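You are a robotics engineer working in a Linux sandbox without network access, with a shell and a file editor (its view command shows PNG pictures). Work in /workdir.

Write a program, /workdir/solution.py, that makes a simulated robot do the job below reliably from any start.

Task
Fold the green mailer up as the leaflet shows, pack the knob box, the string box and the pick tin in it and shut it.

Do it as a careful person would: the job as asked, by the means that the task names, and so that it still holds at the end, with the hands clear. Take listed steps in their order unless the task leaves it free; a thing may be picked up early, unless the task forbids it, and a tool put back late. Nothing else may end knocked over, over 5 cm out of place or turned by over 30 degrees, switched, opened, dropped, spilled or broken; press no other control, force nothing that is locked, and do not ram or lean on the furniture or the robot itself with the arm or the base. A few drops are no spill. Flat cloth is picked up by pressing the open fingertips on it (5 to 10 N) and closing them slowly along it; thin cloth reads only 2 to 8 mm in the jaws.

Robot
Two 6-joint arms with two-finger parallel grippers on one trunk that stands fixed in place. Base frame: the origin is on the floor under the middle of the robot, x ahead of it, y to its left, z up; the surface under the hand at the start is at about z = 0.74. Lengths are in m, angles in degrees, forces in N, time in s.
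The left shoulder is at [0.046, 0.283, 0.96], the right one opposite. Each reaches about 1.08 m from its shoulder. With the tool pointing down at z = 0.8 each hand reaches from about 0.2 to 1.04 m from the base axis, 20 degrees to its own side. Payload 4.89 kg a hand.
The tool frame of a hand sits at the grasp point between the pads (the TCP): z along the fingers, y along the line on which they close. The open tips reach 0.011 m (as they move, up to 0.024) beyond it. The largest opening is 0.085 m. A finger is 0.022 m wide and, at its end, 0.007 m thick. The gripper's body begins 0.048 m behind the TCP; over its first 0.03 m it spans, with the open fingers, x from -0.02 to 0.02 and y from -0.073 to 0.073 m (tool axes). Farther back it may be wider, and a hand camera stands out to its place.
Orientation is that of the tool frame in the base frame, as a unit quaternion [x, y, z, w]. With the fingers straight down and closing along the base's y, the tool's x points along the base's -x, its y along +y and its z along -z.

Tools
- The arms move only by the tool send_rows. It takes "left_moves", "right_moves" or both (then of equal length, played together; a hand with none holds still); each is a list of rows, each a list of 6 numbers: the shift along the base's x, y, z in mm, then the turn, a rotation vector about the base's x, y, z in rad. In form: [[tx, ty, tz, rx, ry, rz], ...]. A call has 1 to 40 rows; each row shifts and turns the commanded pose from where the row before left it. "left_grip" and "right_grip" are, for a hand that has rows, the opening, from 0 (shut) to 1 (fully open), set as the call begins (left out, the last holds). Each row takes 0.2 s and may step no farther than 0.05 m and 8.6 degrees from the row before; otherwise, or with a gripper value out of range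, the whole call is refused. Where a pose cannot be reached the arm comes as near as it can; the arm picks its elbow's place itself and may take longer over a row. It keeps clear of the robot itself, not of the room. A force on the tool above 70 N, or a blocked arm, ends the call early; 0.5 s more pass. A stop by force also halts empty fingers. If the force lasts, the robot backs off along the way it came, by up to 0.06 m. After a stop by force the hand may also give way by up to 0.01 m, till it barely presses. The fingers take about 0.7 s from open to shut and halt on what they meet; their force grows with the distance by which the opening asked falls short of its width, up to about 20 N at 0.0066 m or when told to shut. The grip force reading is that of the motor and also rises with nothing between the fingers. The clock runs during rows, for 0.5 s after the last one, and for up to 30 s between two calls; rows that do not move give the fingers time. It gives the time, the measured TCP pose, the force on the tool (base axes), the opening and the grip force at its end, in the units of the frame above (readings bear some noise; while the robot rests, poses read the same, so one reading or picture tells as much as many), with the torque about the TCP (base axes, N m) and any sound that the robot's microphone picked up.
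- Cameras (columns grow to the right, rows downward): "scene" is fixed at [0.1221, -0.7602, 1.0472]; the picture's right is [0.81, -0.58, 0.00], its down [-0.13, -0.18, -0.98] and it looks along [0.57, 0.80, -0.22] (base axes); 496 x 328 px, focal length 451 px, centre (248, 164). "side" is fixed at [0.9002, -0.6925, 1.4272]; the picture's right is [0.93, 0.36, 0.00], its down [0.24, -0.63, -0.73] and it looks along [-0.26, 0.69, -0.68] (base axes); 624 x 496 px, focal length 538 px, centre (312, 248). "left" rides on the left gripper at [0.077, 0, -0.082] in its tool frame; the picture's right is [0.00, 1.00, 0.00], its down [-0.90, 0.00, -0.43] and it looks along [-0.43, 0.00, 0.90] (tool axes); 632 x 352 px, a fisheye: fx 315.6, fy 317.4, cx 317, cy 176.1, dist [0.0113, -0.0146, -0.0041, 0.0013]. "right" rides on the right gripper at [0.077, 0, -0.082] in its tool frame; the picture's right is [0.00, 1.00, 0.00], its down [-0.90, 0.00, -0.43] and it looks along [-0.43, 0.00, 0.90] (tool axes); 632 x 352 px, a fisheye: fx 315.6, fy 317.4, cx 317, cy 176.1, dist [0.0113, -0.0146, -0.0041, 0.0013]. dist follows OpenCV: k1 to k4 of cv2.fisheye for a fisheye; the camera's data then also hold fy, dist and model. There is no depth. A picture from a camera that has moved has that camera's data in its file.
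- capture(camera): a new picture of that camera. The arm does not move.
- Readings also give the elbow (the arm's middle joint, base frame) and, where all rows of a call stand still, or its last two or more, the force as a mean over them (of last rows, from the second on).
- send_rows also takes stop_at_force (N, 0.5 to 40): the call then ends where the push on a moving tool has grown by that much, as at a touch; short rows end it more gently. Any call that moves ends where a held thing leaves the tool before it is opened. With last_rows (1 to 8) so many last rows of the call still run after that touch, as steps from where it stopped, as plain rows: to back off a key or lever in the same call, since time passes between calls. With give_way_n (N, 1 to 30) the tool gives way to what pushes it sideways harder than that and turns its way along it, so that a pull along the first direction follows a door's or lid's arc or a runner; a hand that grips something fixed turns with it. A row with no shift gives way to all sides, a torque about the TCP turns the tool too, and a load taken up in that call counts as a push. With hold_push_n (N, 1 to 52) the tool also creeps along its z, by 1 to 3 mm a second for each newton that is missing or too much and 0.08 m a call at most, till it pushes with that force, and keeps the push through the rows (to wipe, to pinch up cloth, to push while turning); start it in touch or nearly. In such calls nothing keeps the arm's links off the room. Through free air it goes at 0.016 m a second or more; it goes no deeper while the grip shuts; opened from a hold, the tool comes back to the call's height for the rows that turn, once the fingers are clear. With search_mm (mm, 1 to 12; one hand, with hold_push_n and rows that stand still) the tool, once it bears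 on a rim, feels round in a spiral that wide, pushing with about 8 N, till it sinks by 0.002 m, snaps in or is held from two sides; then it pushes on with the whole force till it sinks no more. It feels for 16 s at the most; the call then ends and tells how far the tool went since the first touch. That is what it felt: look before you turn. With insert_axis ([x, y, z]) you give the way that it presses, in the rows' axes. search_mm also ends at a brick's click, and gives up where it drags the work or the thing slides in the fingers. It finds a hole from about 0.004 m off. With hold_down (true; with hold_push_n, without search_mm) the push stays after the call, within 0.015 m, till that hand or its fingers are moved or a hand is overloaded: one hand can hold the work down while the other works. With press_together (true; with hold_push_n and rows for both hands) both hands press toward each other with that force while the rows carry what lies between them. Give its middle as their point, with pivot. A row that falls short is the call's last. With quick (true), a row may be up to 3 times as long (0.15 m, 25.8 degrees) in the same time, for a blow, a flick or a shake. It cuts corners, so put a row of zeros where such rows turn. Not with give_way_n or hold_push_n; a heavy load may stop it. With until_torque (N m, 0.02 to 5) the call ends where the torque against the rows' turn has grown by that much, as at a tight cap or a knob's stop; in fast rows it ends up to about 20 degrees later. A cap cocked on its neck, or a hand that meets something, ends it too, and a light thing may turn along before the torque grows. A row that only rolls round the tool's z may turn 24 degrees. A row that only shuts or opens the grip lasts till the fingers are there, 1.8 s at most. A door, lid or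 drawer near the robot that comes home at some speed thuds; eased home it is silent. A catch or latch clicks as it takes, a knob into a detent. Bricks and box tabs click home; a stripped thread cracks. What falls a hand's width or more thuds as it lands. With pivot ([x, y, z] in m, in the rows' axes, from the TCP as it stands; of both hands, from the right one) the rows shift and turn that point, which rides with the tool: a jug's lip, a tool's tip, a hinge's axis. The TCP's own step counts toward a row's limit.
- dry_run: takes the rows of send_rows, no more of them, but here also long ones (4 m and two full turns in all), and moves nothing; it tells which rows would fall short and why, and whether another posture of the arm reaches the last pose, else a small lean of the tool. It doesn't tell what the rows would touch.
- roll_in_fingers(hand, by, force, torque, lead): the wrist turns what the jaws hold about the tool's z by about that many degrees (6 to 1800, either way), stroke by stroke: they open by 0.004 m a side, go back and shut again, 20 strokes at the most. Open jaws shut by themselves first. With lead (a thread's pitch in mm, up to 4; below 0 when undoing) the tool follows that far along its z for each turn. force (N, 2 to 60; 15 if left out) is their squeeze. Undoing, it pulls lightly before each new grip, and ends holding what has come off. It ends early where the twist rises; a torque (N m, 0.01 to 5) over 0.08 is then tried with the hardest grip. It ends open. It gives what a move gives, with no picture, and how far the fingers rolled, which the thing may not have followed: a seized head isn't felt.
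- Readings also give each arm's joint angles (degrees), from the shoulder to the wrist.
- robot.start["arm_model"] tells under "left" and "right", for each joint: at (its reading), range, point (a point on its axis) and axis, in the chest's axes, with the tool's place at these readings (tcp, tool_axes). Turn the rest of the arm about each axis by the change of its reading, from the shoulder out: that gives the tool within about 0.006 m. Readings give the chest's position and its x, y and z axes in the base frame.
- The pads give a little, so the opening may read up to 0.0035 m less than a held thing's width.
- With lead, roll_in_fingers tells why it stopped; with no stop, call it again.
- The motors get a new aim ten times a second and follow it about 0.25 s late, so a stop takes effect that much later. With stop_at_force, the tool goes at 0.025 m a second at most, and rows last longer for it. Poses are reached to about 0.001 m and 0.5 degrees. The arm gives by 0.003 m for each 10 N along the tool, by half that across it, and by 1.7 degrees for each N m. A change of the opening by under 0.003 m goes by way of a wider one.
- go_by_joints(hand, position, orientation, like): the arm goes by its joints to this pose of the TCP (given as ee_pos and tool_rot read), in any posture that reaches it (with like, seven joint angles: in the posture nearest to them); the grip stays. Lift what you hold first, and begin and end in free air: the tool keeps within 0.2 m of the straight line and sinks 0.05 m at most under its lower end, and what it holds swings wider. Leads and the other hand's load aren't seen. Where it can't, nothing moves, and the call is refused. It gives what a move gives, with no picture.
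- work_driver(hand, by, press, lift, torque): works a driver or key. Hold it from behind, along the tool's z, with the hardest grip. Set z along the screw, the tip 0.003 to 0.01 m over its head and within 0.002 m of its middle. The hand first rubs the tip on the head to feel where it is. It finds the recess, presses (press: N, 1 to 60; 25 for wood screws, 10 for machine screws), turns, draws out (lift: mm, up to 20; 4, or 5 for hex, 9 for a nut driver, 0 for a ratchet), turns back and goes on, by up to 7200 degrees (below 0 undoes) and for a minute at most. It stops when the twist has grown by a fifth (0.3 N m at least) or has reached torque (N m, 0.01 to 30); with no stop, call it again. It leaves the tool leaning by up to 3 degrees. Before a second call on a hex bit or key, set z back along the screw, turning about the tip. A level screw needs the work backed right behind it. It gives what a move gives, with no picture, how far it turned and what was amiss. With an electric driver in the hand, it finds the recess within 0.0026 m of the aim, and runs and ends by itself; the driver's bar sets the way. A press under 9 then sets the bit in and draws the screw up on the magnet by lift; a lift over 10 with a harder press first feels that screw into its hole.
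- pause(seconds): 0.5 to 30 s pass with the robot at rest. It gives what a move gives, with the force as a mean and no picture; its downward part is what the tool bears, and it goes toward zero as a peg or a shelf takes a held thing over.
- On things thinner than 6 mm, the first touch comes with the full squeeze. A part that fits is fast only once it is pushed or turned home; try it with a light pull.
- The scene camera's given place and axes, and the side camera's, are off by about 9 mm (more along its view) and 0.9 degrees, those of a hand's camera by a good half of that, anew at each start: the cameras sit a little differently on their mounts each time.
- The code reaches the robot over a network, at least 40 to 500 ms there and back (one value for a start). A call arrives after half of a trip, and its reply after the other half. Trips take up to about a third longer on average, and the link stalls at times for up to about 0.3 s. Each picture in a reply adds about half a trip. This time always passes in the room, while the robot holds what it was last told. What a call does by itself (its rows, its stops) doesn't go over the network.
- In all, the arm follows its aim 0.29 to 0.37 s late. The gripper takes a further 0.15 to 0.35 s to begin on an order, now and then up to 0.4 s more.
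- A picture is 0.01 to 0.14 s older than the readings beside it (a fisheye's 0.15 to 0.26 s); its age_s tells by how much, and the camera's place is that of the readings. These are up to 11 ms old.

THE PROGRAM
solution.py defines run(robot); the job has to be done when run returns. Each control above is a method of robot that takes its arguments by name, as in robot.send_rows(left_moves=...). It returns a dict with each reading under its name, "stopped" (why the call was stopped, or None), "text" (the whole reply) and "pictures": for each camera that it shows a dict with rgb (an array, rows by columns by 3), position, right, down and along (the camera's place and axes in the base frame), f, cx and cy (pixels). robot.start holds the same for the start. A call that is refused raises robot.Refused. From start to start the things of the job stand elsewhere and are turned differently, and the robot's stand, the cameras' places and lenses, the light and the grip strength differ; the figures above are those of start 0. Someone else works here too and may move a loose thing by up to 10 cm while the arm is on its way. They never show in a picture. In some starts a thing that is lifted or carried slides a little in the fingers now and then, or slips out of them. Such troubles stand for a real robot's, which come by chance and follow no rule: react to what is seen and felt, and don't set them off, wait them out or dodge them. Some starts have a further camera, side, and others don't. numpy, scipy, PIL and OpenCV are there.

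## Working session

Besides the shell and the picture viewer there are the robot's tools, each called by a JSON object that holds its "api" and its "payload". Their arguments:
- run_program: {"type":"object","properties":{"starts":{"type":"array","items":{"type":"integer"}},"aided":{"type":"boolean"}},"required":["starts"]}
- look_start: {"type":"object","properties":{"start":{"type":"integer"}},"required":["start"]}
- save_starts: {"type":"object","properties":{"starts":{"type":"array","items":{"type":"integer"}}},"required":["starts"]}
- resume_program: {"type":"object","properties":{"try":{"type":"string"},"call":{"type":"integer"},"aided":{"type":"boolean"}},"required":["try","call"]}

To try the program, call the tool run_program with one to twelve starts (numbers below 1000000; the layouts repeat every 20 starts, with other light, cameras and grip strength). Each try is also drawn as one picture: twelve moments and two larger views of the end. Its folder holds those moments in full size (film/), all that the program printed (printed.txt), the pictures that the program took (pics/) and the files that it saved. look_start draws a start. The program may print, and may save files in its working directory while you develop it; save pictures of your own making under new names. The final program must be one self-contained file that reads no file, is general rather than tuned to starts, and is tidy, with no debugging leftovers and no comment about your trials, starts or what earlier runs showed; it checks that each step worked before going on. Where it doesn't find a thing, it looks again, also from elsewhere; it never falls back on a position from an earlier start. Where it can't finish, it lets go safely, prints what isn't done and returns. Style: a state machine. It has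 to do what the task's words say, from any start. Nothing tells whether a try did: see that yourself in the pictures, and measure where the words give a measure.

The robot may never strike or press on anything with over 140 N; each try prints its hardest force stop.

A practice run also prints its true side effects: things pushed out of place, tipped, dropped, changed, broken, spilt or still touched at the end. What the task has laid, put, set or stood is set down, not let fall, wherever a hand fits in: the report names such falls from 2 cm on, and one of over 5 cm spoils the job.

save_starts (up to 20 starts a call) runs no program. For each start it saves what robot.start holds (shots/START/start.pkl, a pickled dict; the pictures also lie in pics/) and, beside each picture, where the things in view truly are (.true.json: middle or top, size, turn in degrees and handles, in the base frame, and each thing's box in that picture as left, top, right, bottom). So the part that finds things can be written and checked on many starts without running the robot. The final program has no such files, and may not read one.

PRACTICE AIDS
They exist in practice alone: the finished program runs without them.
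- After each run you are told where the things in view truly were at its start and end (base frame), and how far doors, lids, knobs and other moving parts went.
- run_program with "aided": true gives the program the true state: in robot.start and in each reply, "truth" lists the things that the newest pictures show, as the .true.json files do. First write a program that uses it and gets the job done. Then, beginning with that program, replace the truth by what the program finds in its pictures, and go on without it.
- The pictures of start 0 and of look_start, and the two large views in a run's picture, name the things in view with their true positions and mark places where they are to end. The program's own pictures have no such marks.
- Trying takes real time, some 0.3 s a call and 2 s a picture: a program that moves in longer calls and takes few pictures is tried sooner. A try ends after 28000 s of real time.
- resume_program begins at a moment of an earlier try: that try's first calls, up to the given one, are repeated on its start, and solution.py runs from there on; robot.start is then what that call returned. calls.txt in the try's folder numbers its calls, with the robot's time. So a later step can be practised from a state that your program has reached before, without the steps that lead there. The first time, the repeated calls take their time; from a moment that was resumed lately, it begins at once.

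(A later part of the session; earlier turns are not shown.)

```bash
cd /workdir/work; for d in ../runs/04[89]_*; do grep "shut[0-9]*/settle" $d/log.txt | grep "R\[ *3[0-9]" | tail -1 | sed 's/^[^(]*//' | cut -c1-100; done | head -20
```

```text
(lF[-1.2 -0.3  5.6]) R[ 34.8 -67.9  51.3] F[-0.2 -2.1  0.2] w34.2 stopped in row 4 (right hand): the
(lF[-1.8 -0.3  3.9]) R[ 34.1 -67.7  51.9] F[ 0.2 -0.1  0.7] w33.9 stopped in row 5 (right hand): the
(lF[-3.1 -0.6  6.5]) R[ 35.  -67.8  51.6] F[ 0.9 -2.1  2.3] w33.5 stopped in row 5 (right hand): the
(lF[-1.   0.7  2.3]) R[ 34.1 -65.8  53.1] F[ 0.5 -1.4  1.3] w33.6 stopped in row 6 (right hand): the
(lF[-0.7 -0.8  5.2]) R[ 35.3 -67.6  53.1] F[ 0.4 -2.2  0.2] w33.7 stopped in row 6 (right hand): the
(lF[-1.4  0.   3.2]) R[ 36.  -68.1  52.1] F[ 0.6 -0.  -0.1] w33.7 stopped in row 6 (right hand): the
(lF[-1.   0.4  3.4]) R[ 35.7 -68.2  51.4] F[-0.3 -0.2 -0.8] w33.8 stopped in row 5 (right hand): the
(lF[-1.5 -0.1  1.9]) R[ 34.9 -66.8  52.4] F[0.4 0.1 0.5] w34.3 stopped in row 7 (right hand): the fo
(lF[-2.5  0.8  4.2]) R[ 34.  -70.7  51.6] F[-0.4  0.7  0.3] w34.2 stopped in row 4 (right hand): the
(lF[-1.4 -0.4  3.7]) R[ 34.3 -67.2  51.3] F[ 1.3 -1.4  0.1] w33.6 stopped in row 6 (right hand): the
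(lF[-1.4 -1.5  4. ]) R[ 34.8 -70.3  51.3] F[-0.   0.8 -0.9] w34.1 stopped in row 4 (right hand): the
(lF[-0.1  0.4  5.3]) R[ 35.7 -66.5  52.8] F[ 0.1 -1.2 -0.5] w33.3 stopped in row 5 (right hand): the
(lF[-0.7  0.4  4.4]) R[ 36.4 -72.2  52.5] F[-0.4  0.1  0.7] w34.1 stopped in row 3 (right hand): the
(lF[-2.1 -1.2  5.4]) R[ 34.8 -69.1  51.4] F[-0.  -0.5 -0.5] w33.2 stopped in row 5 (right hand): the
(lF[-1.1 -1.2  4.5]) R[ 34.3 -70.8  51.6] F[-0.1 -0.3  0. ] w33.7 stopped in row 4 (right hand): the
(lF[-0.8  0.2  3.4]) R[ 34.9 -67.7  51.7] F[ 0.3 -0.   0.2] w33.3 stopped in row 6 (right hand): the
(lF[-0.2  0.3  4. ]) R[ 35.4 -68.3  51.7] F[ 0.9 -1.3  0.4] w33.6 stopped in row 6 (right hand): the
(lF[-0.4 -0.5  3.1]) R[ 35.5 -67.1  51.2] F[-0.3 -1.3 -0.9] w33.7 stopped in row 6 (right hand): the
(lF[-1.2 -1.1  4. ]) R[ 35.9 -69.2  51.4] F[ 0.9 -1.5  0. ] w33.5 stopped in row 5 (right hand): the
(lF[-0.8 -1.1  2.6]) R[ 34.3 -66.8  52.8] F[ 0.6 -1.2  0.9] w33.9 stopped in row 6 (right hand): the
```

```bash
cd /workdir/work; ls; ls src bak; wc -l src/*.py; diff -r src bak/src_050
```

```text
a.png
b.png
bak
cal.pkl
cam.py
dbg.py
e1.py
e_full.py
ed.py
geom.py
ik.py
lib0.py
m_scene0.png
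m_scene1.png
m_side0.png
m_side1.png
mk.py
mk.sh
mont.py
old_p3.py
pk.sh
rect.py
sets.pkl
src
st.py
sw.py
t.txt
t1.py
t2.py
t3.py
t3.txt
t4.py
t5.py
t6.py
t7.py
t8.py
t9.py
top.py
tv.py
x1.py
bak:
final_050.py
src_040
src_041
src_042
src_043
src_044
src_048
src_049
src_050
src_nook

src:
p0_head.py
p1_model.py
p2_vision.py
p3_table.py
p4_layout.py
p5_arms.py
p6_job.py
p7_states.py
   43 src/p0_head.py
  118 src/p1_model.py
  192 src/p2_vision.py
  158 src/p3_table.py
  155 src/p4_layout.py
  168 src/p5_arms.py
  300 src/p6_job.py
  587 src/p7_states.py
 1721 total
diff -r src/p7_states.py bak/src_050/p7_states.py
344,346c344,346
<                       for a in np.linspace(4, 90, 16)],
<                     *map(about_hinge, (70, 47, 36), (105, 117, 135)), step=14, rest=0)
<         arms.go(hand, *map(about_hinge, (15, 7, 9.5, 13), (138, 110, 80, 58)),
---
>                       for a in np.linspace(4, 90, 16)], about_hinge(70, 105), about_hinge(45, 115),
>                     step=14, rest=0)
>         arms.go(hand, *map(about_hinge, (25, 12, 14), (115, 95, 58)),
```

```bash
cd /workdir/work; cat mk.py; cat src/p7_states.py
```

```text
import sys,glob,zlib,base64,ast,argparse
p=argparse.ArgumentParser(); p.add_argument('--final',action='store_true'); p.add_argument('--resume',nargs=2); p.add_argument('--until',type=int,default=99); p.add_argument('--fails',type=int,default=99); p.add_argument('--extra'); a=p.parse_args()
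s=''.join(open(f).read() for f in sorted(glob.glob('/workdir/work/src/p*.py')))
if a.final: s=''.join(l for l in s.splitlines(True) if 'DEBUG' not in l)
else:
    r=None
    if a.resume: r=(int(a.resume[1]),base64.b64encode(zlib.compress(open(glob.glob(f'/workdir/runs/{a.resume[0]}/**/state_{a.resume[1]}.pkl',recursive=True)[0],'rb').read())).decode())
    s+=open('/workdir/work/dbg.py').read()+f'RESUME={r!r}\nUNTIL={a.until}\nFAILS={a.fails}\n'+(open(a.extra).read() if a.extra else '')
ast.parse(s); open('/workdir/solution.py','w').write(s)
import symtable,builtins
T=symtable.symtable(s,'s','exec'); known={x.get_name() for x in T.get_symbols() if x.is_assigned() or x.is_imported() or x.is_namespace()}|set(dir(builtins))|{'experiment'}
def walk(t):
    for x in t.get_symbols():
        if x.is_global() and x.get_name() not in known: print('UNDEFINED',x.get_name(),'in',t.get_name())
    for c in t.get_children(): walk(c)
walk(T)


class Job(Workplace):
    """The states of the job. Each looks first, does what is missing and checks the result."""

    attempt = 0

    # ------------------------------------------------------------ getting ready

    def survey(self):
        arms, wider = self.arms, 40 * self.attempt
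        arms.move({hand: [(*arms.tip(hand)[:2], 300)] for hand in HANDS}, step=40, rest=0, grip=85)
        views = self.views_from(*({"left": ((x + wider, 120 + wider, z), stance(lean, left)),
                                   "right": ((x + wider, y, z), stance(lean, right))}
                                  for x, y, z, lean, left, right in (
                                      (420, -280, 400, (18, 0), FORWARD, FORWARD),
                                      (550, -330, 370, (0, 5), (0, 1), (0, -1)),
                                      (580, -220, 370, (0, 0), FORWARD, FORWARD))))
        plan = self.find_blank(views, self.mounts.values())
        corner = plan.find_corner(self.mailer.pose)
        inward = unplaced(plan.grid, corner)
        self.on_table = (inward.min(-1) > 0) & (inward[..., 0] < TABLE_DEPTH)
        self.park_right_hand()
        for item in ITEMS:
            self.items[item] = plan.find_item(item, self.on_table)
            if self.items[item] is None:
                self.search_item(item)
        self.layout = Layout(plan, corner, self.mailer.pose, self.items)
        self.route = self.layout.route(self.mailer.pose, self.layout.work_pose(self.items), self.items)

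    def park_right_hand(self):
        self.arms.go("right", ((480, -430, 300), stance(camera=FORWARD)), step=40, rest=0)

    def find_blank(self, views, mounts=()):
        plan = Plan(views)
        self.mailer = Mailer(plan.find_blank()[0])
        self.mailer.fit(views, mounts=mounts)
        require(self.mailer.fit(views, mounts=mounts) > 0.6, "the flat mailer is not to be seen")
        return plan

    def clear_space(self):
        layout, goal = self.layout, self.route[-1]
        needed = np.vstack([layout.swept(self.route), placed(NEEDS_ROOM, goal)])
        for item in ITEMS:
            gap = layout.distance_to([footprint(item, self.items[item])])
            if layout.in_the_way(gap, needed, self.mailer.pose) or layout.least(gap, placed(NEEDS_ROOM, goal)) < 9:
                pose = layout.parking_pose(item, self.items, needed, goal)
                self.park_right_hand()
                height = self.pick(item, 0, self.grip_margin())
                rotation = stance(camera=-heading(pose[2]))
                self.carry(item, ((*pose[:2], height + 38), rotation), (*pose[:2], height + 14))
                self.set_down(item, pose[:2], height, rotation)
                self.items[item] = pose
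                self.arms.go("left", (*pose[:2], 90))
                require(self.look_down_on("left", item, (*pose[:2], 170)),
                        f"the {item.name} is not where it was put")

    def grip_margin(self):
        return (8, 8, 4)[self.attempt % 3]

    def place_blank(self):
        """Slide and turn the blank to its work pose, stroke by stroke, under two fingertips."""
        via, goal = placed(PIVOT, self.route[1]), self.route[-1]
        if self.attempt:
            self.clear_space()
        for _ in range(7):
            pose = self.look_at_blank()
            pose[2] = self.route[0][2] + wrap(pose[2] - self.route[0][2])
            left_to_turn = goal[2] - pose[2]
            if abs(left_to_turn) < 3 and np.linalg.norm(pose[:2] - goal[:2]) < 9:
                return
            spots, turn = choose_spots(pose[2], left_to_turn)
            stations = [pose]
            if abs(left_to_turn) > 15:
                stations += [pose_about(via, pose[2]), pose_about(via, pose[2] + turn)]
            if abs(left_to_turn - turn) < 1 or len(stations) == 1:
                stations.append(goal)
            self.slide_blank(dict(zip(HANDS, spots)), stations)
            self.route[0] = stations[-1]
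        raise StepFailed("the mailer does not follow the fingers")

    def look_at_blank(self):
        x, y = placed(PIVOT, self.mailer.pose)
        plan = self.find_blank(self.views_from({
            hand: ((min(x, 640), y - 170 * side, 230), stance((8, -12 * side), FORWARD))
            for hand, side in SIDE_OF.items()}))
        if self.attempt < 2:
            self.check_items(plan)
        return self.mailer.pose.copy()

    def check_items(self, plan):
        """Stop if an item in view has been moved, for it may now lie in the blank's way."""
        for item, before in self.items.items():
            pose = plan.find_item(item, plan.around(before, 120), before, least=1.15)
            if pose is not None and np.linalg.norm(pose[:2] - before[:2]) > 20:
                self.items[item] = pose
                raise StepFailed(f"the {item.name} has been moved")

    def slide_blank(self, spots, stations):
        arms = self.arms

        def over_spot(hand, pose, height):
            """Close to its arm's base the hand leans away, or the elbow would fold too far."""
            spot = placed(spots[hand], pose)
            lean = np.interp(np.linalg.norm(spot - ARM_BASE[hand]), [260, 380], [18, -4])
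            rotation = stance((lean, -8 * SIDE_OF[hand]), FORWARD)
            return (*spot, height + tip_extent(rotation, UP)), rotation

        for heights, step in (((68, 16), 30), ((1.3,), 4)):
            for hand in HANDS:
                arms.use_tip(hand)
                arms.resync(hand)
            arms.move({hand: [over_spot(hand, stations[0], z) for z in heights] for hand in HANDS}, step, grip=0)
        there = self.mailer.fit([self.capture(hand) for hand in HANDS]) > 0.4
        if there and np.linalg.norm(self.mailer.pose[:2] - stations[0][:2]) < 10:
            require(arms.press({hand: (ANY, ANY, 18) for hand in HANDS}, stride=4, tolerance=5),
                    "the fingers do not bear on the mailer")
            poses = [pose for a, b in zip(stations, stations[1:]) for pose in between(a, b)[1:]]
            level = {hand: arms.aim(hand)[0][2] - tip_extent(arms.aim(hand)[1], UP) for hand in HANDS}
            arms.move({hand: [over_spot(hand, pose, level[hand]) for pose in poses] for hand in HANDS}, step=4.5)
            self.mailer.pose = stations[-1].copy()
        arms.move({hand: [arms.aim(hand)[0] + (0, 0, 40)] for hand in HANDS}, rest=0)

    def fetch_items(self):
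        """The right hand draws in whatever lies too far off for the left one."""
        arms, rotation = self.arms, stance((-25, 0), FORWARD)
        for item in [item for item in ITEMS if not within_reach(self.items[item], 10)]:
            arms.use_tip("right")
            for force in (5, 8, None):
                arms.hop("right", (*self.items[item][:2], 80), rotation, 150, grip=0)
                steeper = (*self.items[item][:2] - (30, 0), 150), stance((-12, 0), FORWARD)
                require(self.look_down_on("right", item, steeper), f"the {item.name} is not where it was seen")
                pose = self.items[item].copy()
                if force is None or within_reach(pose, 10):
                    break
                place = self.layout.nearer_place(item, self.items, self.mailer.pose)
                self.drag("right", (pose[0] + 10, pose[1], item.height), place - pose[:2], force)
                self.items[item][:2] = place
            arms.shift("right", (0, 0, 70), rest=0)
            require(within_reach(pose, 10), f"the {item.name} is out of reach")

    def calibrate(self):
        """Refine both cameras' mounts and the blank's pose from close views all round it."""
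        self.in_place = True
        places = [lambda s: ((150 * s, 20, 200), stance((0, 14))),
                  lambda s: ((170 * s, 70, 190), stance((0, 0), (s, 0.5))), standby]
        views = self.views_from(*({hand: place(side) for hand, side in SIDE_OF.items()} for place in places))
        self.find_blank(views, self.mounts.values())

    # ------------------------------------------------------------ long walls

    def lift_edge(self, side, panel, edge, length, push, angle):
        """Get a flat flap off the table: push on its cut edge and draw that up along its arc."""
        hand, arms, rotation = HAND_ON[side], self.arms, stance()
        inward = -np.array([*SHAPE.panels[SHAPE.index[panel]].outward, 0.0])
        spot = np.array([*edge, 0]) - inward * (tip_extent(rotation, inward) + 4)
        arms.use_tip(hand)
        arms.hop(hand, spot + (0, 0, 10), rotation, 70, grip=0)
        arms.settle(hand, spot + (0, 0, 0.3), rotation, step=3)
        arms.press({hand: (ANY, ANY, 3)}, tolerance=1.5)
        arms.press({hand: np.where(inward, -push * inward, (ANY, ANY, 2))}, 2.5, 1.7, rounds=10)
        start = arms.aim(hand)[0]
        arc = [start + inward * length * (1 - cos) + (0, 0, 0.6 + length * sin)
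               for cos, sin in heading(np.linspace(0, angle, 13)[1:])]
        arms.go(hand, *arc, rest=3)
        arms.go(hand, (*(start - 8 * inward)[:2], arc[-1][2]), step=8)

    def crease(self, hand, outward, enough):
        """Press a long wall that is folded inward down till its crease is set."""
        arms = self.arms
        corners = arms.aim(hand)[1].apply([(x, y, 0) for x in (-11, 11) for y in (-7, 7)])
        for _ in range(9):
            tip, force = arms.tip(hand), arms.force(hand)
            _, y, z = (tip + corners).T
            angle = np.degrees(np.arctan2(z - 3.1, y * outward - 51.6)).max()
            if angle > enough or force[2] > 34:
                return
            inward = np.clip(tip[1] * outward - 6.6, 0, 2.5)
            slide = 0.2 * (force[1] - 0.25 * outward * force[2]) - outward * inward
            arms.shift(hand, (0.2 * force[0], slide, -np.clip(0.7 * (161 - angle), 2.5, 6)), step=3, rest=3)

    def fold_front(self):
        arms, folds, rotation = self.arms, self.mailer.folds, stance((15, 0))
        self.steady(RIGHT, floor_hold(0, 32, (-25, 5), 8), {"front": (0, 104)})
        if folds["front"] < 14:
            self.lift_edge(RIGHT, "front", (28, -112.2), 60.5, 18, 50)
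            self.inspect(RIGHT, {"front": (0, 50)})
            require(folds["front"] >= 14, "the front wall did not come off the table")
        self.hold(LEFT, floor_hold(0, 32, (-25, 5), 3))

        def wall(angles, radius):
            return [on_flap((60, -51.6, 1.5), (0, -1, 0), UP, a, radius, rotation) for a in angles]

        under = min(20, self.mailer.point("front", 0, -112)[2] - 4)
        arms.go("right", ((150, -138, 70), rotation), (60, -138, 50), (60, -135, under))
        arms.go("right", (60, -115, under), (60, -100, 32), (60, -85, 42),
                *wall(np.linspace(80, 137, 9), 50), step=8, rest=3)
        self.crease("right", -1, 158)
        arms.go("right", *wall(np.linspace(140, 75, 8), 46), (60, -110, 60), (170, -100, 90), rest=0)
        folds.update({"front": 90, ("front ear", RIGHT): -38, ("front ear", LEFT): -38})
        self.inspect(RIGHT, {"front": (10, 104)})
        require(folds["front"] > 82, "the front wall does not stand")

    def bend_tuck(self):
        """Give the tuck flap its bend; it is then also the handle by which the lid is raised."""
        arms, folds = self.arms, self.mailer.folds
        self.steady(RIGHT, floor_hold(-25, 140, (-25, -5), -8), {"tuck": (0, 70)})
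        if folds["tuck"] < 14:
            arms.go("right", (180, 267, 90), rest=0)
            self.lift_edge(RIGHT, "tuck", (0, 267), 54.5, 17, 50)
            arms.go("right", (180, 267, 90), rest=0)
            self.inspect(RIGHT, {"tuck": (0, 50)})
            require(folds["tuck"] >= 14, "the tuck flap did not come off the table")
        self.hold(LEFT, floor_hold(-25, 140, (-25, -5), -2))
        under = min(17, self.mailer.point("tuck", 0, 267)[2] - 4)
        arms.go("right", ((180, 280, 90), stance()), (0, 286, 45), rest=0)
        arms.go("right", (0, 284, under), (0, 270, under), (0, 256, 29), (0, 242, 37),
                on_flap((0, 212.3, 1.5), (0, 1, 0), UP, 92, 38, stance()), step=6, rest=3)
        arms.go("right", (0, 240, 38), (0, 255, 38), (0, 275, 38), (180, 267, 90), rest=0)
        self.inspect(RIGHT, {"tuck": (0, 70)})
        require(folds["tuck"] > 36, "the tuck flap did not take its bend")

    def raise_back(self):
        """Pinch the tuck flap and draw the lid up by it, taut, so that only the back crease bends."""
        arms, folds = self.arms, self.mailer.folds

        def on_tuck(back):
            lean = 0.35 * back
            y, z = (51.6, 1.5) + 163 * heading(back) + 31 * heading(90 + lean)
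            return (0, y, z), stance((0, -lean), (1, 0))

        self.steady(RIGHT, floor_hold(-15, -8, (-25, -12), -2), {"back": (0, 50)})
        if folds["back"] < 24:
            _, y, z = self.mailer.point("tuck", 0, 267)
            arms.use_tip("right", 56)
            arms.go("right", ((180, y - 10, z + 50), on_tuck(0)[1]), (0, y - 10, z + 30), rest=0, grip=56)
            arms.go("right", (0, y - 10, z - 14), on_tuck(folds["back"]), step=6, rest=3)
            arms.resync("right")
            arms.use_tip("right")
            arms.go("right", on_tuck(folds["back"]), rest=6, grip=0)
            arms.go("right", *map(on_tuck, np.linspace(folds["back"], 78, 17)), step=5, rest=3)
            arms.go("right", *map(on_tuck, np.linspace(74, 34, 9)), step=7)
            arms.set_grip("right", 56)
            arms.shift("right", (0, 20, 40), step=10, rest=0)
            arms.go("right", (200, 200, 160), ((210, 30, 140), stance()), rest=0)
            self.inspect(RIGHT, {"back": (0, 50)})
        require(folds["back"] >= 24, "the back wall did not come off the table")

    def fold_back(self):
        arms, folds = self.arms, self.mailer.folds
        first, last = stance((10, 10)), stance((10, 24))
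< truncated lines 268-320 >
...e, inside_hold(-side), {"back": (70, 100), "front": (70, 100)})
            wing = mailer.point("lid", 0, 175)[1]
            if (mailer.folds["front"] > 87.5 and 50 < wing < 57) or extra is None:
                break
            if mailer.folds["front"] <= 87.5:
                arms.go(hand, ((170 * side, -90, 70), stance((25 * side, -10))), (76 * side, -90, 50),
                        (76 * side, -70, 50))
                arms.go(hand, (76 * side, -60.5 + extra, 50), step=2, touch=2.5)
                arms.go(hand, (76 * side, -90, 50), (190 * side, -90, 80), rest=0)
            if not 50 < wing < 57:
                start, end = (100, 65.5 - extra) if wing > 54 else (20, 40.5 + extra)
                arms.go(hand, ((200 * side, start, 125), stance((55 * side, 0))), (120 * side, start, 125),
                        (120 * side, (start + end) / 2, 125))
                arms.settle(hand, (120 * side, end, 125), stance((55 * side, 0)), step=3, rest=3)
                arms.go(hand, (120 * side, (start + end) / 2, 125), (200 * side, (start + end) / 2, 125), rest=0)
        require(min(mailer.folds["front"], mailer.folds["back"]) > 85, "the long walls do not stay upright")

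    def fold_side(self, side):
        hand, arms, folds = HAND_ON[side], self.arms, self.mailer.folds
        outer, top, inner = ((name, side) for name in ("outer", "top", "inner"))

        def leaning(angle):
            return Rotation.from_euler("y", angle * side, degrees=True) * stance((0, -10))

        def about_hinge(angle, radius):
            x, z = (98.3, 1.5) + radius * heading(angle)
            return (x * side, -8, z), leaning(55)

        if self.attempt:
            self.mailer.measure(self.inspect(side, {outer: (0, 96)}), inner, 0, 110)
        self.inspect(side)
        self.square_walls(side)
        if folds.get(outer, 0) < 25 and self.mailer.point(inner, 226 * side, 0)[2] < 11:
            self.lift_edge(side, inner, (225.6 * side, -25), 60, 10, 57)
            self.inspect(side, {inner: (0, 50)})
            require(folds[inner] > 9, "the side wall did not come off the table")
        arms.go(hand, ((250 * side, -8, 40), leaning(55)), rest=0)
        if folds.get(outer, 0) < 25:
            arms.go(hand, (244 * side, -8, 19), (240 * side, -8, 11),
                    *[about_hinge(a, np.interp(a, [4, 10, 25, 80], [119, 113, 108, 100]))
                      for a in np.linspace(4, 90, 16)],
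                    *map(about_hinge, (70, 47, 36), (105, 117, 135)), step=14, rest=0)
        arms.go(hand, *map(about_hinge, (15, 7, 9.5, 13), (138, 110, 80, 58)),
                *[about_hinge(a, 52) for a in np.linspace(18, 78, 10)], (115 * side, -8, 42), step=12, rest=0)
        outer_finger = np.sign(leaning(0).apply([0, 1, 0])[0]) * side
        arms.use_tip(hand, 28, 14 * outer_finger)
        arms.go(hand, (124 * side, -8, 34), rest=5, grip=28)
        arms.resync(hand)
        roll = ((121, 49, 55), (102, 50, 55), (101, 45, 45), (101, 36, 42), (100.5, 21, 0))
        folds.update({top: 45, inner: 65})
        arms.go(hand, *[((x * side, -8, z), leaning(lean)) for x, z, lean in roll], step=4, turn=4, rest=3)
        clicks, rolled_in = arms.clicks, arms.opening(hand) < 33
        for _ in range(7 if rolled_in else 1):  # Lift the tab over the floor, then draw it down into its slot.
            for opening, height in ((28, 21), (18, 25), (12, 28), (0, 28), (0, 17), (22, 20)):
                arms.use_tip(hand, max(opening, 9), max(opening, 9.6) / 2 * outer_finger)
                arms.go(hand, (100 * side, -8, height), step=2, rest=4, grip=opening)
            if arms.clicks > clicks:
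                break
        self.press_tab_home(side)
        if arms.clicks > clicks:
            folds.update({outer: 90, top: 88, inner: 92})
        self.inspect(side, {outer: (30, 96)})
        require(arms.clicks > clicks and folds[outer] > 84, "the side wall did not lock")

    def press_tab_home(self, side):
        hand, arms = HAND_ON[side], self.arms
        arms.use_tip(hand)
        arms.go(hand, (95 * side, -8, 80), (130 * side, -30, 85), rest=0)
        arms.go(hand, ((130 * side, -30, 85), stance((0, -10), (side, 0))), (93 * side, -15, 80),
                (93 * side, -15, 72), grip=0)
        arms.resync(hand)
        for height in (66, 64, 62, 60):
            arms.go(hand, (93 * side, -15, height), step=2, rest=3)
            if arms.force(hand)[2] > 9:
                break
        arms.go(hand, (93 * side, -15, 80), (160 * side, -35, 100), rest=0)

    # ------------------------------------------------------------ packing

    @staticmethod
    def way_in(x):
        """Past the front wall and under the tuck flap, down into the mailer."""
        steep = stance((0, -30))
        return [((x, -30, 92), steep), ((x, -4, 80), steep), ((x, -2, 50), steep), ((x, 1, 34), stance((0, -22)))]

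    def look_inside(self, item):
        """The item's pose in the mailer, or None if it is not seen there."""
        self.arms.use_tip("left")
        self.arms.go("left", ((self.arms.tip("left")[0], -40, 150), stance((0, -15))), rest=0, grip=0)
        for x in (0, -45):
            self.arms.go("left", ((x, -22, 150), stance()))
            view = self.capture("left")
            require(self.mailer.follow([view]), "the mailer cannot be made out")
            plan = Plan([view.unmasked()])
            pose = plan.find_item(item, plan.around(self.mailer.pose, 90))
            if pose is not None:
                break
        self.arms.go("left", ((0, -35, 140), stance((0, -28))), rest=0)
        if pose is not None:
            self.items[item] = pose
            if np.all(abs(self.item_pose(item)[:2]) < (90, 50)):
                return self.item_pose(item)
        return None

    def pose_inside(self, item):
        pose = self.look_inside(item)
        require(pose is not None, f"the {item.name} is not in the mailer")
        return pose

    def watch_from_aside(self):
        self.inspect(RIGHT)
        self.arms.go("right", ((270, -60, 140), stance((15, -12))))

    def pack(self, item, end):
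        """Set the item down in the mailer and push it to that end (0: leave it in the middle)."""
        arms = self.arms
        self.watch_from_aside()
        if not self.attempt or self.look_inside(item) is None:
            x = 20 * end if end else (self.gap[LEFT] + self.gap[RIGHT]) / 2
            height = self.pick(item, 22, self.grip_margin())
            point, rotation = arms.aim("left")
            self.carry(item, *self.detour(point, rotation, point[2])[::-1],
                       ((-260, -30, point[2]), stance((0, -22))))
            require(self.mailer.follow([self.capture("right")]), "the mailer cannot be made out")
            self.carry(item, (-170, -30, point[2]))
            self.carry(item, ((-150, -30, 92), stance((0, -30))), *self.way_in(x))
            self.set_down(item, (x, 1), height + CARD, stance((0, -22)))
            arms.go("left", *self.way_in(x)[::-1], rest=0)
        pose = self.pose_inside(item)
        if end:
            self.push_to_end(item, pose, end)
        arms.go("left", (-170, -40, 130), rest=0)

    def push_to_end(self, item, pose, end):
        arms = self.arms
        square = stance((0, -22), heading(-90 - 11 * end))  # Sets the finger's sloping back along the item.
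        for _ in range(3):
            if pose[0] * end + item.width / 2 > 73:
                break
            start, stop = pose[0] - end * (item.width / 2 + 20), end * (66 - item.width)
            y = np.clip(pose[1] + 4, 0, 12)
            arms.go("left", *self.way_in(start), ((start, y, 12), square))
            arms.settle("left", (stop, y, 12), square, step=5)
            arms.go("left", (stop - 5 * end, y, 12), *self.way_in(stop - 5 * end)[::-1], rest=0)
            pose = self.pose_inside(item)
        self.gap[end] = end * (footprint(item, pose)[:, 0] * end).min()
        require(self.gap[end] * end > 22, f"the {item.name} leaves no room in the middle")

    def close_up(self):
        """Draw the outer items toward the middle one, for the lid's wings come down beside them."""
        if self.attempt:
            self.watch_from_aside()
        for item, end in ((STRING_BOX, RIGHT), (PICK_TIN, LEFT)):
            for force in (5, 4, 7, None):
                pose = self.pose_inside(item)
                reach = (footprint(item, pose)[:, 0] * end).max()
                if reach < 76 or force is None:
                    break
                x, by = pose[0] - 10 * end, end * (69 - reach)
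                self.arms.go("left", *self.way_in(x), rest=0)
                self.drag("left", (x, np.clip(pose[1] + 8, 0, 14), CARD + item.height), (by, 0), force)
                self.arms.go("left", *self.way_in(x + by)[::-1], rest=0)
            require(reach < 82, f"the {item.name} lies in the way of the lid")
        self.arms.go("left", (-170, -40, 130), rest=0)

    # ------------------------------------------------------------ closing

    def fold_wing(self, side):
        hand, arms, folds, panel = HAND_ON[side], self.arms, self.mailer.folds, ("wing", side)

        def wing(angle):
            rotation = stance((55 * side, np.interp(angle, [0, 90], [5, -25])))
            return on_flap((87.1 * side, 51.6, 112), (side, 0, 0), (0, -1, 0), angle, 38, rotation)

        self.inspect(side)
        self.steady(side, pinch_hold(-side), {panel: (-20, 120)})
        for bend in (180, 186, 192):
            if folds[panel] > 88:
                break
            arms.go(hand, ((200 * side, -30, 130), stance((30 * side, 0))), ((200 * side, 95, 125), wing(-25)[1]),
                    (125 * side, 95, 115), *map(wing, np.linspace(-25, bend, 22)), rest=3)
            arms.go(hand, *map(wing, np.linspace(bend, 70, 8)), (170 * side, 0, 120), rest=0)
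            self.inspect(side, {panel: (72, 120)})  # At less it would be edge-on, and look like the lid's edge.
        require(85 < folds[panel] < 110, "a wing of the lid does not stay folded in")

    def shut(self):
        """Take the tuck flap between the open fingers, lead it in behind the front wall and press."""
        arms, folds, gap = self.arms, self.mailer.folds, 34

        def leaning(angle):
            return stance((0, -angle), (1, 0))

        def on_lid(angle, radius):
            return np.array([0, *((50.5, 62.4) + radius * heading(90 + angle))])

        def on_tuck(lid, tuck, lean):
            return on_flap(on_lid(lid, 99.8), UP, (0, -1, 0), lid + tuck, 31, leaning(lean), 7)

        far_finger = np.sign(leaning(0).apply([0, 1, 0])[1])
        self.mailer.fit(self.inspect(LEFT) + self.inspect(RIGHT))
        if folds["lid"] < 60:
            self.steady(RIGHT, rim_hold(LEFT))
            arms.use_tip("right", gap, -far_finger * (gap / 2 + 3.5))
            arms.go("right", ((190, 0, 240), leaning(0)), (0, 50, 240), on_tuck(-5, 22, 0), on_tuck(0, 47, 0),
                    grip=gap)
            arms.resync("right")
            arms.go("right", *map(on_tuck, (4, 8, 20, 35, 48, 58, 66), (70, 90, 95, 104, 120, 121, 121),
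                                  (0, 5, 5, 10, 18, 28, 35)), step=3.5, rest=3)
            arms.use_tip("right", gap, far_finger * gap / 2)
            arms.go("right", (on_lid(69, 72), leaning(15)), (on_lid(73, 84), leaning(0)), step=3, turn=4)
        else:
            arms.use_tip("right", gap, far_finger * gap / 2)
            arms.go("right", ((190, -33, 140), leaning(0)), (0, -33, 140), (0, -33, 115), grip=gap)
        arms.settle("right", (0, -33, 60), leaning(0), step=2, touch=12)
        down = arms.tip("right")[2] < 66
        arms.go("right", (0, -33, 90), step=15, rest=0)
        if down and self.holds:  # The tuck flap has pushed the front wall out on its way down.
            arms.go("right", (35, -80, 85), (35, -80, 52), (35, -73, 52), step=15)
            arms.settle("right", (35, -61, 52), leaning(0), step=2, touch=3)
            arms.go("right", (35, -80, 52), (35, -80, 100), step=15, rest=0)
        arms.go("right", (35, -45, 115), (130, -33, 125), rest=0)
        self.stand_by(LEFT)
        require(self.lid_lies_flat() and down, "the lid does not stay shut")

    def lid_lies_flat(self):
        """Whether no card is seen to stand up over the far front corner of the box."""
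        mailer, shut = self.mailer, {"front": 88, "back": 90, "lid": 90, "tuck": 115}
        mailer.folds.update(shut)
        view = self.inspect(RIGHT, {"lid": (0, 94)})[0]
        if mailer.folds["lid"] < 60:
            return False
        mailer.folds.update(shut)
        mailer.fit([view])
        above = np.array([(*p, 75) for p in placed(lattice(-86, -80, -48, -40, 3), mailer.pose)])
        return sample(view.green, view.project(above)).mean() < 0.4


State = namedtuple("State", "goal action tries")
STATES = (
    State("find the mailer and the parts", Job.survey, 3),
    State("make room for the work", Job.clear_space, 6),
    State("turn the mailer to the robot", Job.place_blank, 7),
    State("bring the parts within reach", Job.fetch_items, 2),
    State("measure the mailer's place", Job.calibrate, 2),
    State("fold up the front wall", Job.fold_front, 4),
    State("bend the tuck flap", Job.bend_tuck, 4),
    State("raise the back wall", Job.raise_back, 3),
    State("fold up the back wall", Job.fold_back, 3),
    State("fold in the right ears", lambda job: job.fold_ears(RIGHT), 3),
    State("fold in the left ears", lambda job: job.fold_ears(LEFT), 3),
    State("lock the right side wall", lambda job: job.fold_side(RIGHT), 4),
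    State("lock the left side wall", lambda job: job.fold_side(LEFT), 4),
    State("pack the string box", lambda job: job.pack(STRING_BOX, RIGHT), 6),
    State("pack the pick tin", lambda job: job.pack(PICK_TIN, LEFT), 6),
    State("pack the knob box", lambda job: job.pack(KNOB_BOX, 0), 6),
    State("make room for the lid's wings", Job.close_up, 2),
    State("fold in the right wing", lambda job: job.fold_wing(RIGHT), 3),
    State("fold in the left wing", lambda job: job.fold_wing(LEFT), 3),
    State("shut the lid", Job.shut, 3),
)


def work_through(job, index=0):
    """Run the states in turn, each again where it fails; gives the states that are not done."""
    while index < len(STATES) and job.attempt < STATES[index].tries:
        try:
            STATES[index].action(job)
            index, job.attempt = index + 1, 0
        except StepFailed as failure:
            print(f"Could not {STATES[index].goal}: {failure}.")
            job.attempt += 1
            try:
                job.back_off(let_go=job.attempt == STATES[index].tries)
            except StepFailed as trouble:
                print(f"Could not take the hands away: {trouble}.")
    return STATES[index:]


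def run(robot):
    undone = work_through(Job(robot))
    if undone:
        print("Not done: " + ", ".join(state.goal for state in undone) + ".")
    else:
        print("The mailer is folded, packed and shut.")
```

```bash
cd /workdir/work; cat src/p5_arms.py; cat src/p0_head.py
```

```text
# ---------------------------------------------------------------- moving the hands

def stance(lean=(0, 0), camera=(0, -1)):
    """Fingers down with the camera on that side, the hand leaning toward x and y by `lean`."""
    x, z = unit([*camera, 0]), np.array([0, 0, -1.0])
    upright = Rotation.from_matrix(np.array([x, np.cross(z, x), z]).T)
    return Rotation.from_rotvec(np.radians([-lean[1], lean[0], 0])) * upright


def blend(a, b, part):
    return Rotation.from_rotvec((b * a.inv()).as_rotvec() * min(part, 1)) * a


def tip_extent(rotation, direction, thickness=14):
    """How far the fingertips stand out from their middle in that direction."""
    return abs(rotation.inv().apply(direction)) @ [11, thickness / 2, 0]


class Arms:
    """Moves the fingertips along paths that are given in the frame that `frame()` tells."""

    def __init__(self, robot, frame):
        self.robot, self.frame, self.reading = robot, frame, robot.start
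        self.sent = {hand: self.tcp(hand) for hand in HANDS}
        self.offset, self.clicks = {}, 0
        for hand in HANDS:
            self.use_tip(hand, 85)

    def use_tip(self, hand, opening=0, aside=0):
        """Steer by the point level with the tips at that opening, `aside` along the jaws' line."""
        self.offset[hand] = np.array([0, aside, np.sqrt(57.5 ** 2 - (opening / 2 - 5.7) ** 2) - 33.2])

    def tcp(self, hand):
        return (np.array(self.reading[hand + "_ee_pos"]) * 1000 - TABLE_TOP,
                Rotation.from_quat(self.reading[hand + "_tool_rot"]))

    def axes(self):
        x, y, yaw = self.frame()
        return np.array([x, y, 0]), Rotation.from_euler("z", yaw, degrees=True)

    def local(self, hand, pose):
        origin, turn = self.axes()
        return turn.inv().apply(pose[0] + pose[1].apply(self.offset[hand]) - origin), turn.inv() * pose[1]

    def tip(self, hand):
        return self.local(hand, self.tcp(hand))[0]

    def aim(self, hand):
        return self.local(hand, self.sent[hand])

    def force(self, hand):
        force = self.reading.get(hand + "_mean force", self.reading[hand + "_force"])
        return self.axes()[1].inv().apply(force)

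    def opening(self, hand):
        return self.reading[hand + "_gripper_width"] * 1000

    def resync(self, hand):
        """Count further moves from where the hand is, rather than from where it was sent."""
        self.sent[hand] = self.tcp(hand)

    def poses(self, paths, step, turn):
        """TCP poses, one for each row, along paths of points or (point, rotation) pairs."""
        origin, axes = self.axes()
        now, poses = {hand: self.aim(hand) for hand in paths}, {hand: [] for hand in paths}
        for i in range(max(map(len, paths.values()))):
            goals, count = {}, 1
            for hand, path in paths.items():
                goal = path[min(i, len(path) - 1)]
                point, rotation = goal if len(goal) == 2 else (goal, now[hand][1])
                goals[hand] = np.array(point, float), rotation
                count = max(count, np.ceil(np.linalg.norm(point - now[hand][0]) / step - 1e-6),
                            np.ceil(np.degrees((rotation * now[hand][1].inv()).magnitude()) / turn))
            for hand, (point, rotation) in now.items():
                for part in np.arange(1, count + 1) / count:
                    tool = axes * blend(rotation, goals[hand][1], part)
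                    tip = origin + axes.apply(point + (goals[hand][0] - point) * part)
                    poses[hand].append((tip - tool.apply(self.offset[hand]), tool))
            now = goals
        return poses

    def move(self, paths, step=30, turn=7, rest=2, grip=None, touch=None, carrying=False, resumes=8):
        """Run the hands' paths together; tells whether they ran to the end.

        They end early at a touch of that many N, or where a carried thing leaves the fingers.
        After a stop that did not hinder these hands, they go on from where they are.
        """
        options = {} if touch is None else {"stop_at_force": touch}
        if grip is not None:
            options.update({hand + "_grip": min(1.0, grip / 85) for hand in paths})
        poses = {hand: row + row[-1:] * rest for hand, row in self.poses(paths, step, turn).items()}
        for first in range(0, len(next(iter(poses.values()))), 40):
            batch = {hand: row[first:first + 40] for hand, row in poses.items()}
            if self.send(batch, options):
                continue
            lost = "left the tool" in self.reading["text"]
            reason = self.reading["stopped"]
            self.renew_holds(paths)
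            if (carrying and lost) or touch is not None:
                return False
            hindered = any(hand + " hand" in reason or np.linalg.norm(self.force(hand)) > 10 for hand in paths)
            if (hindered and not lost) or not resumes:
                raise StepFailed(f"a move was stopped ({reason})")
            done = first + np.argmin(sum(np.linalg.norm([p - self.sent[hand][0] for p, _ in row], axis=1)
                                         for hand, row in batch.items()))
            return self.move({hand: [self.local(hand, pose) for pose in row[done:]]
                              for hand, row in poses.items()}, step + 1, turn + 1, 1, grip,
                             carrying=carrying, resumes=resumes - 1)
        for hand in paths:
            if np.linalg.norm(self.tip(hand) - self.aim(hand)[0]) > 15 + np.linalg.norm(self.force(hand)):
                self.resync(hand)
                raise StepFailed(f"the {hand} hand did not get where it was sent")
        return True

    def send(self, poses, options):
        rows = {hand + "_moves": [[*map(float, b[0] - a[0]), *map(float, (b[1] * a[1].inv()).as_rotvec())]
                                  for a, b in zip([self.sent[hand]] + row, row)]
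                for hand, row in poses.items()}
        try:
            self.reading = self.robot.send_rows(**rows, **options)
        except self.robot.Refused as refusal:
            raise StepFailed(f"a move was refused ({refusal})") from refusal
        self.sent.update({hand: row[-1] for hand, row in poses.items()})
        self.clicks += "click" in self.reading["text"]
        return not self.reading["stopped"]

    def renew_holds(self, stopped_hands):
        """A stop takes the push off both hands: send the one that stood still back to its aim."""
        still = {hand: [self.aim(hand)] for hand in HANDS if hand not in stopped_hands
                 and np.linalg.norm(self.tip(hand) - self.aim(hand)[0]) > 3}
        for tries_left in (2, 1, 0):
            for hand in HANDS:
                self.resync(hand)
            if not (still and tries_left) or self.send(self.poses(still, 4, 7), {}):
                return

    def go(self, hand, *path, **how):
        return self.move({hand: path}, **how)

    def shift(self, hand, by, **how):
        return self.go(hand, self.aim(hand)[0] + by, **how)

    def set_grip(self, hand, opening):
        self.shift(hand, (0, 0, 0), rest=5, grip=opening)

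    def settle(self, hand, point, rotation, **how):
        self.resync(hand)
        return self.go(hand, (point, rotation), **how)

    def hop(self, hand, point, rotation, height, **how):
        """Rise to that height, cross over and come down on the point."""
        upright = self.aim(hand)[1]
        self.resync(hand)
        x, y, z = self.tip(hand)
        self.go(hand, ((x, y, max(z, height)), upright), ((*point[:2], height), rotation), point, **how)

    def press(self, wanted, stride=3, tolerance=2, rounds=4):
        """Step until the forces on the hands are as wanted (nan: any); tells whether they are."""
        for left in range(rounds, -1, -1):
            errors = {hand: np.nan_to_num(self.force(hand) - force) for hand, force in wanted.items()}
            if max(abs(error).max() for error in errors.values()) < tolerance:
                return True
            if left:
                self.move({hand: [self.aim(hand)[0] + np.clip(error * [0.25, 0.25, 0.3], -stride, stride)]
                           for hand, error in errors.items()}, rest=3)
        return False
"""Fold the green mailer, pack the three parts in it and shut it.

Lengths are in mm, angles in degrees and forces in N. "Table" coordinates are the base frame
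with z = 0 on the table top. "Mailer" coordinates have their origin under the middle of the
mailer's floor, x along its long side and y toward the lid.
"""
from collections import namedtuple

import cv2
import numpy as np
from scipy import ndimage
from scipy.spatial.transform import Rotation

TABLE_TOP = np.array([0.0, 0.0, 740.0])
TABLE_DEPTH = 700  # As far in as things may lie; the leaflets stand behind that.
UP = (0, 0, 1)
HANDS = ("left", "right")


class StepFailed(Exception):
    """A step did not have the effect that it should have had."""


def unit(v):
    v = np.asarray(v, float)
    return v / (np.linalg.norm(v, axis=-1, keepdims=True) + 1e-12)


def heading(angle):
    return np.stack([np.cos(np.radians(angle)), np.sin(np.radians(angle))], -1)


def wrap(angle):
    return (angle + 180) % 360 - 180


def placed(points, pose):
    """Plane points of a frame at pose (x, y, yaw), in the coordinates of that pose."""
    return np.asarray(points, float) @ heading([pose[2], pose[2] + 90]) + pose[:2]


def unplaced(points, pose):
    return (np.asarray(points, float) - pose[:2]) @ heading([pose[2], pose[2] + 90]).T
```

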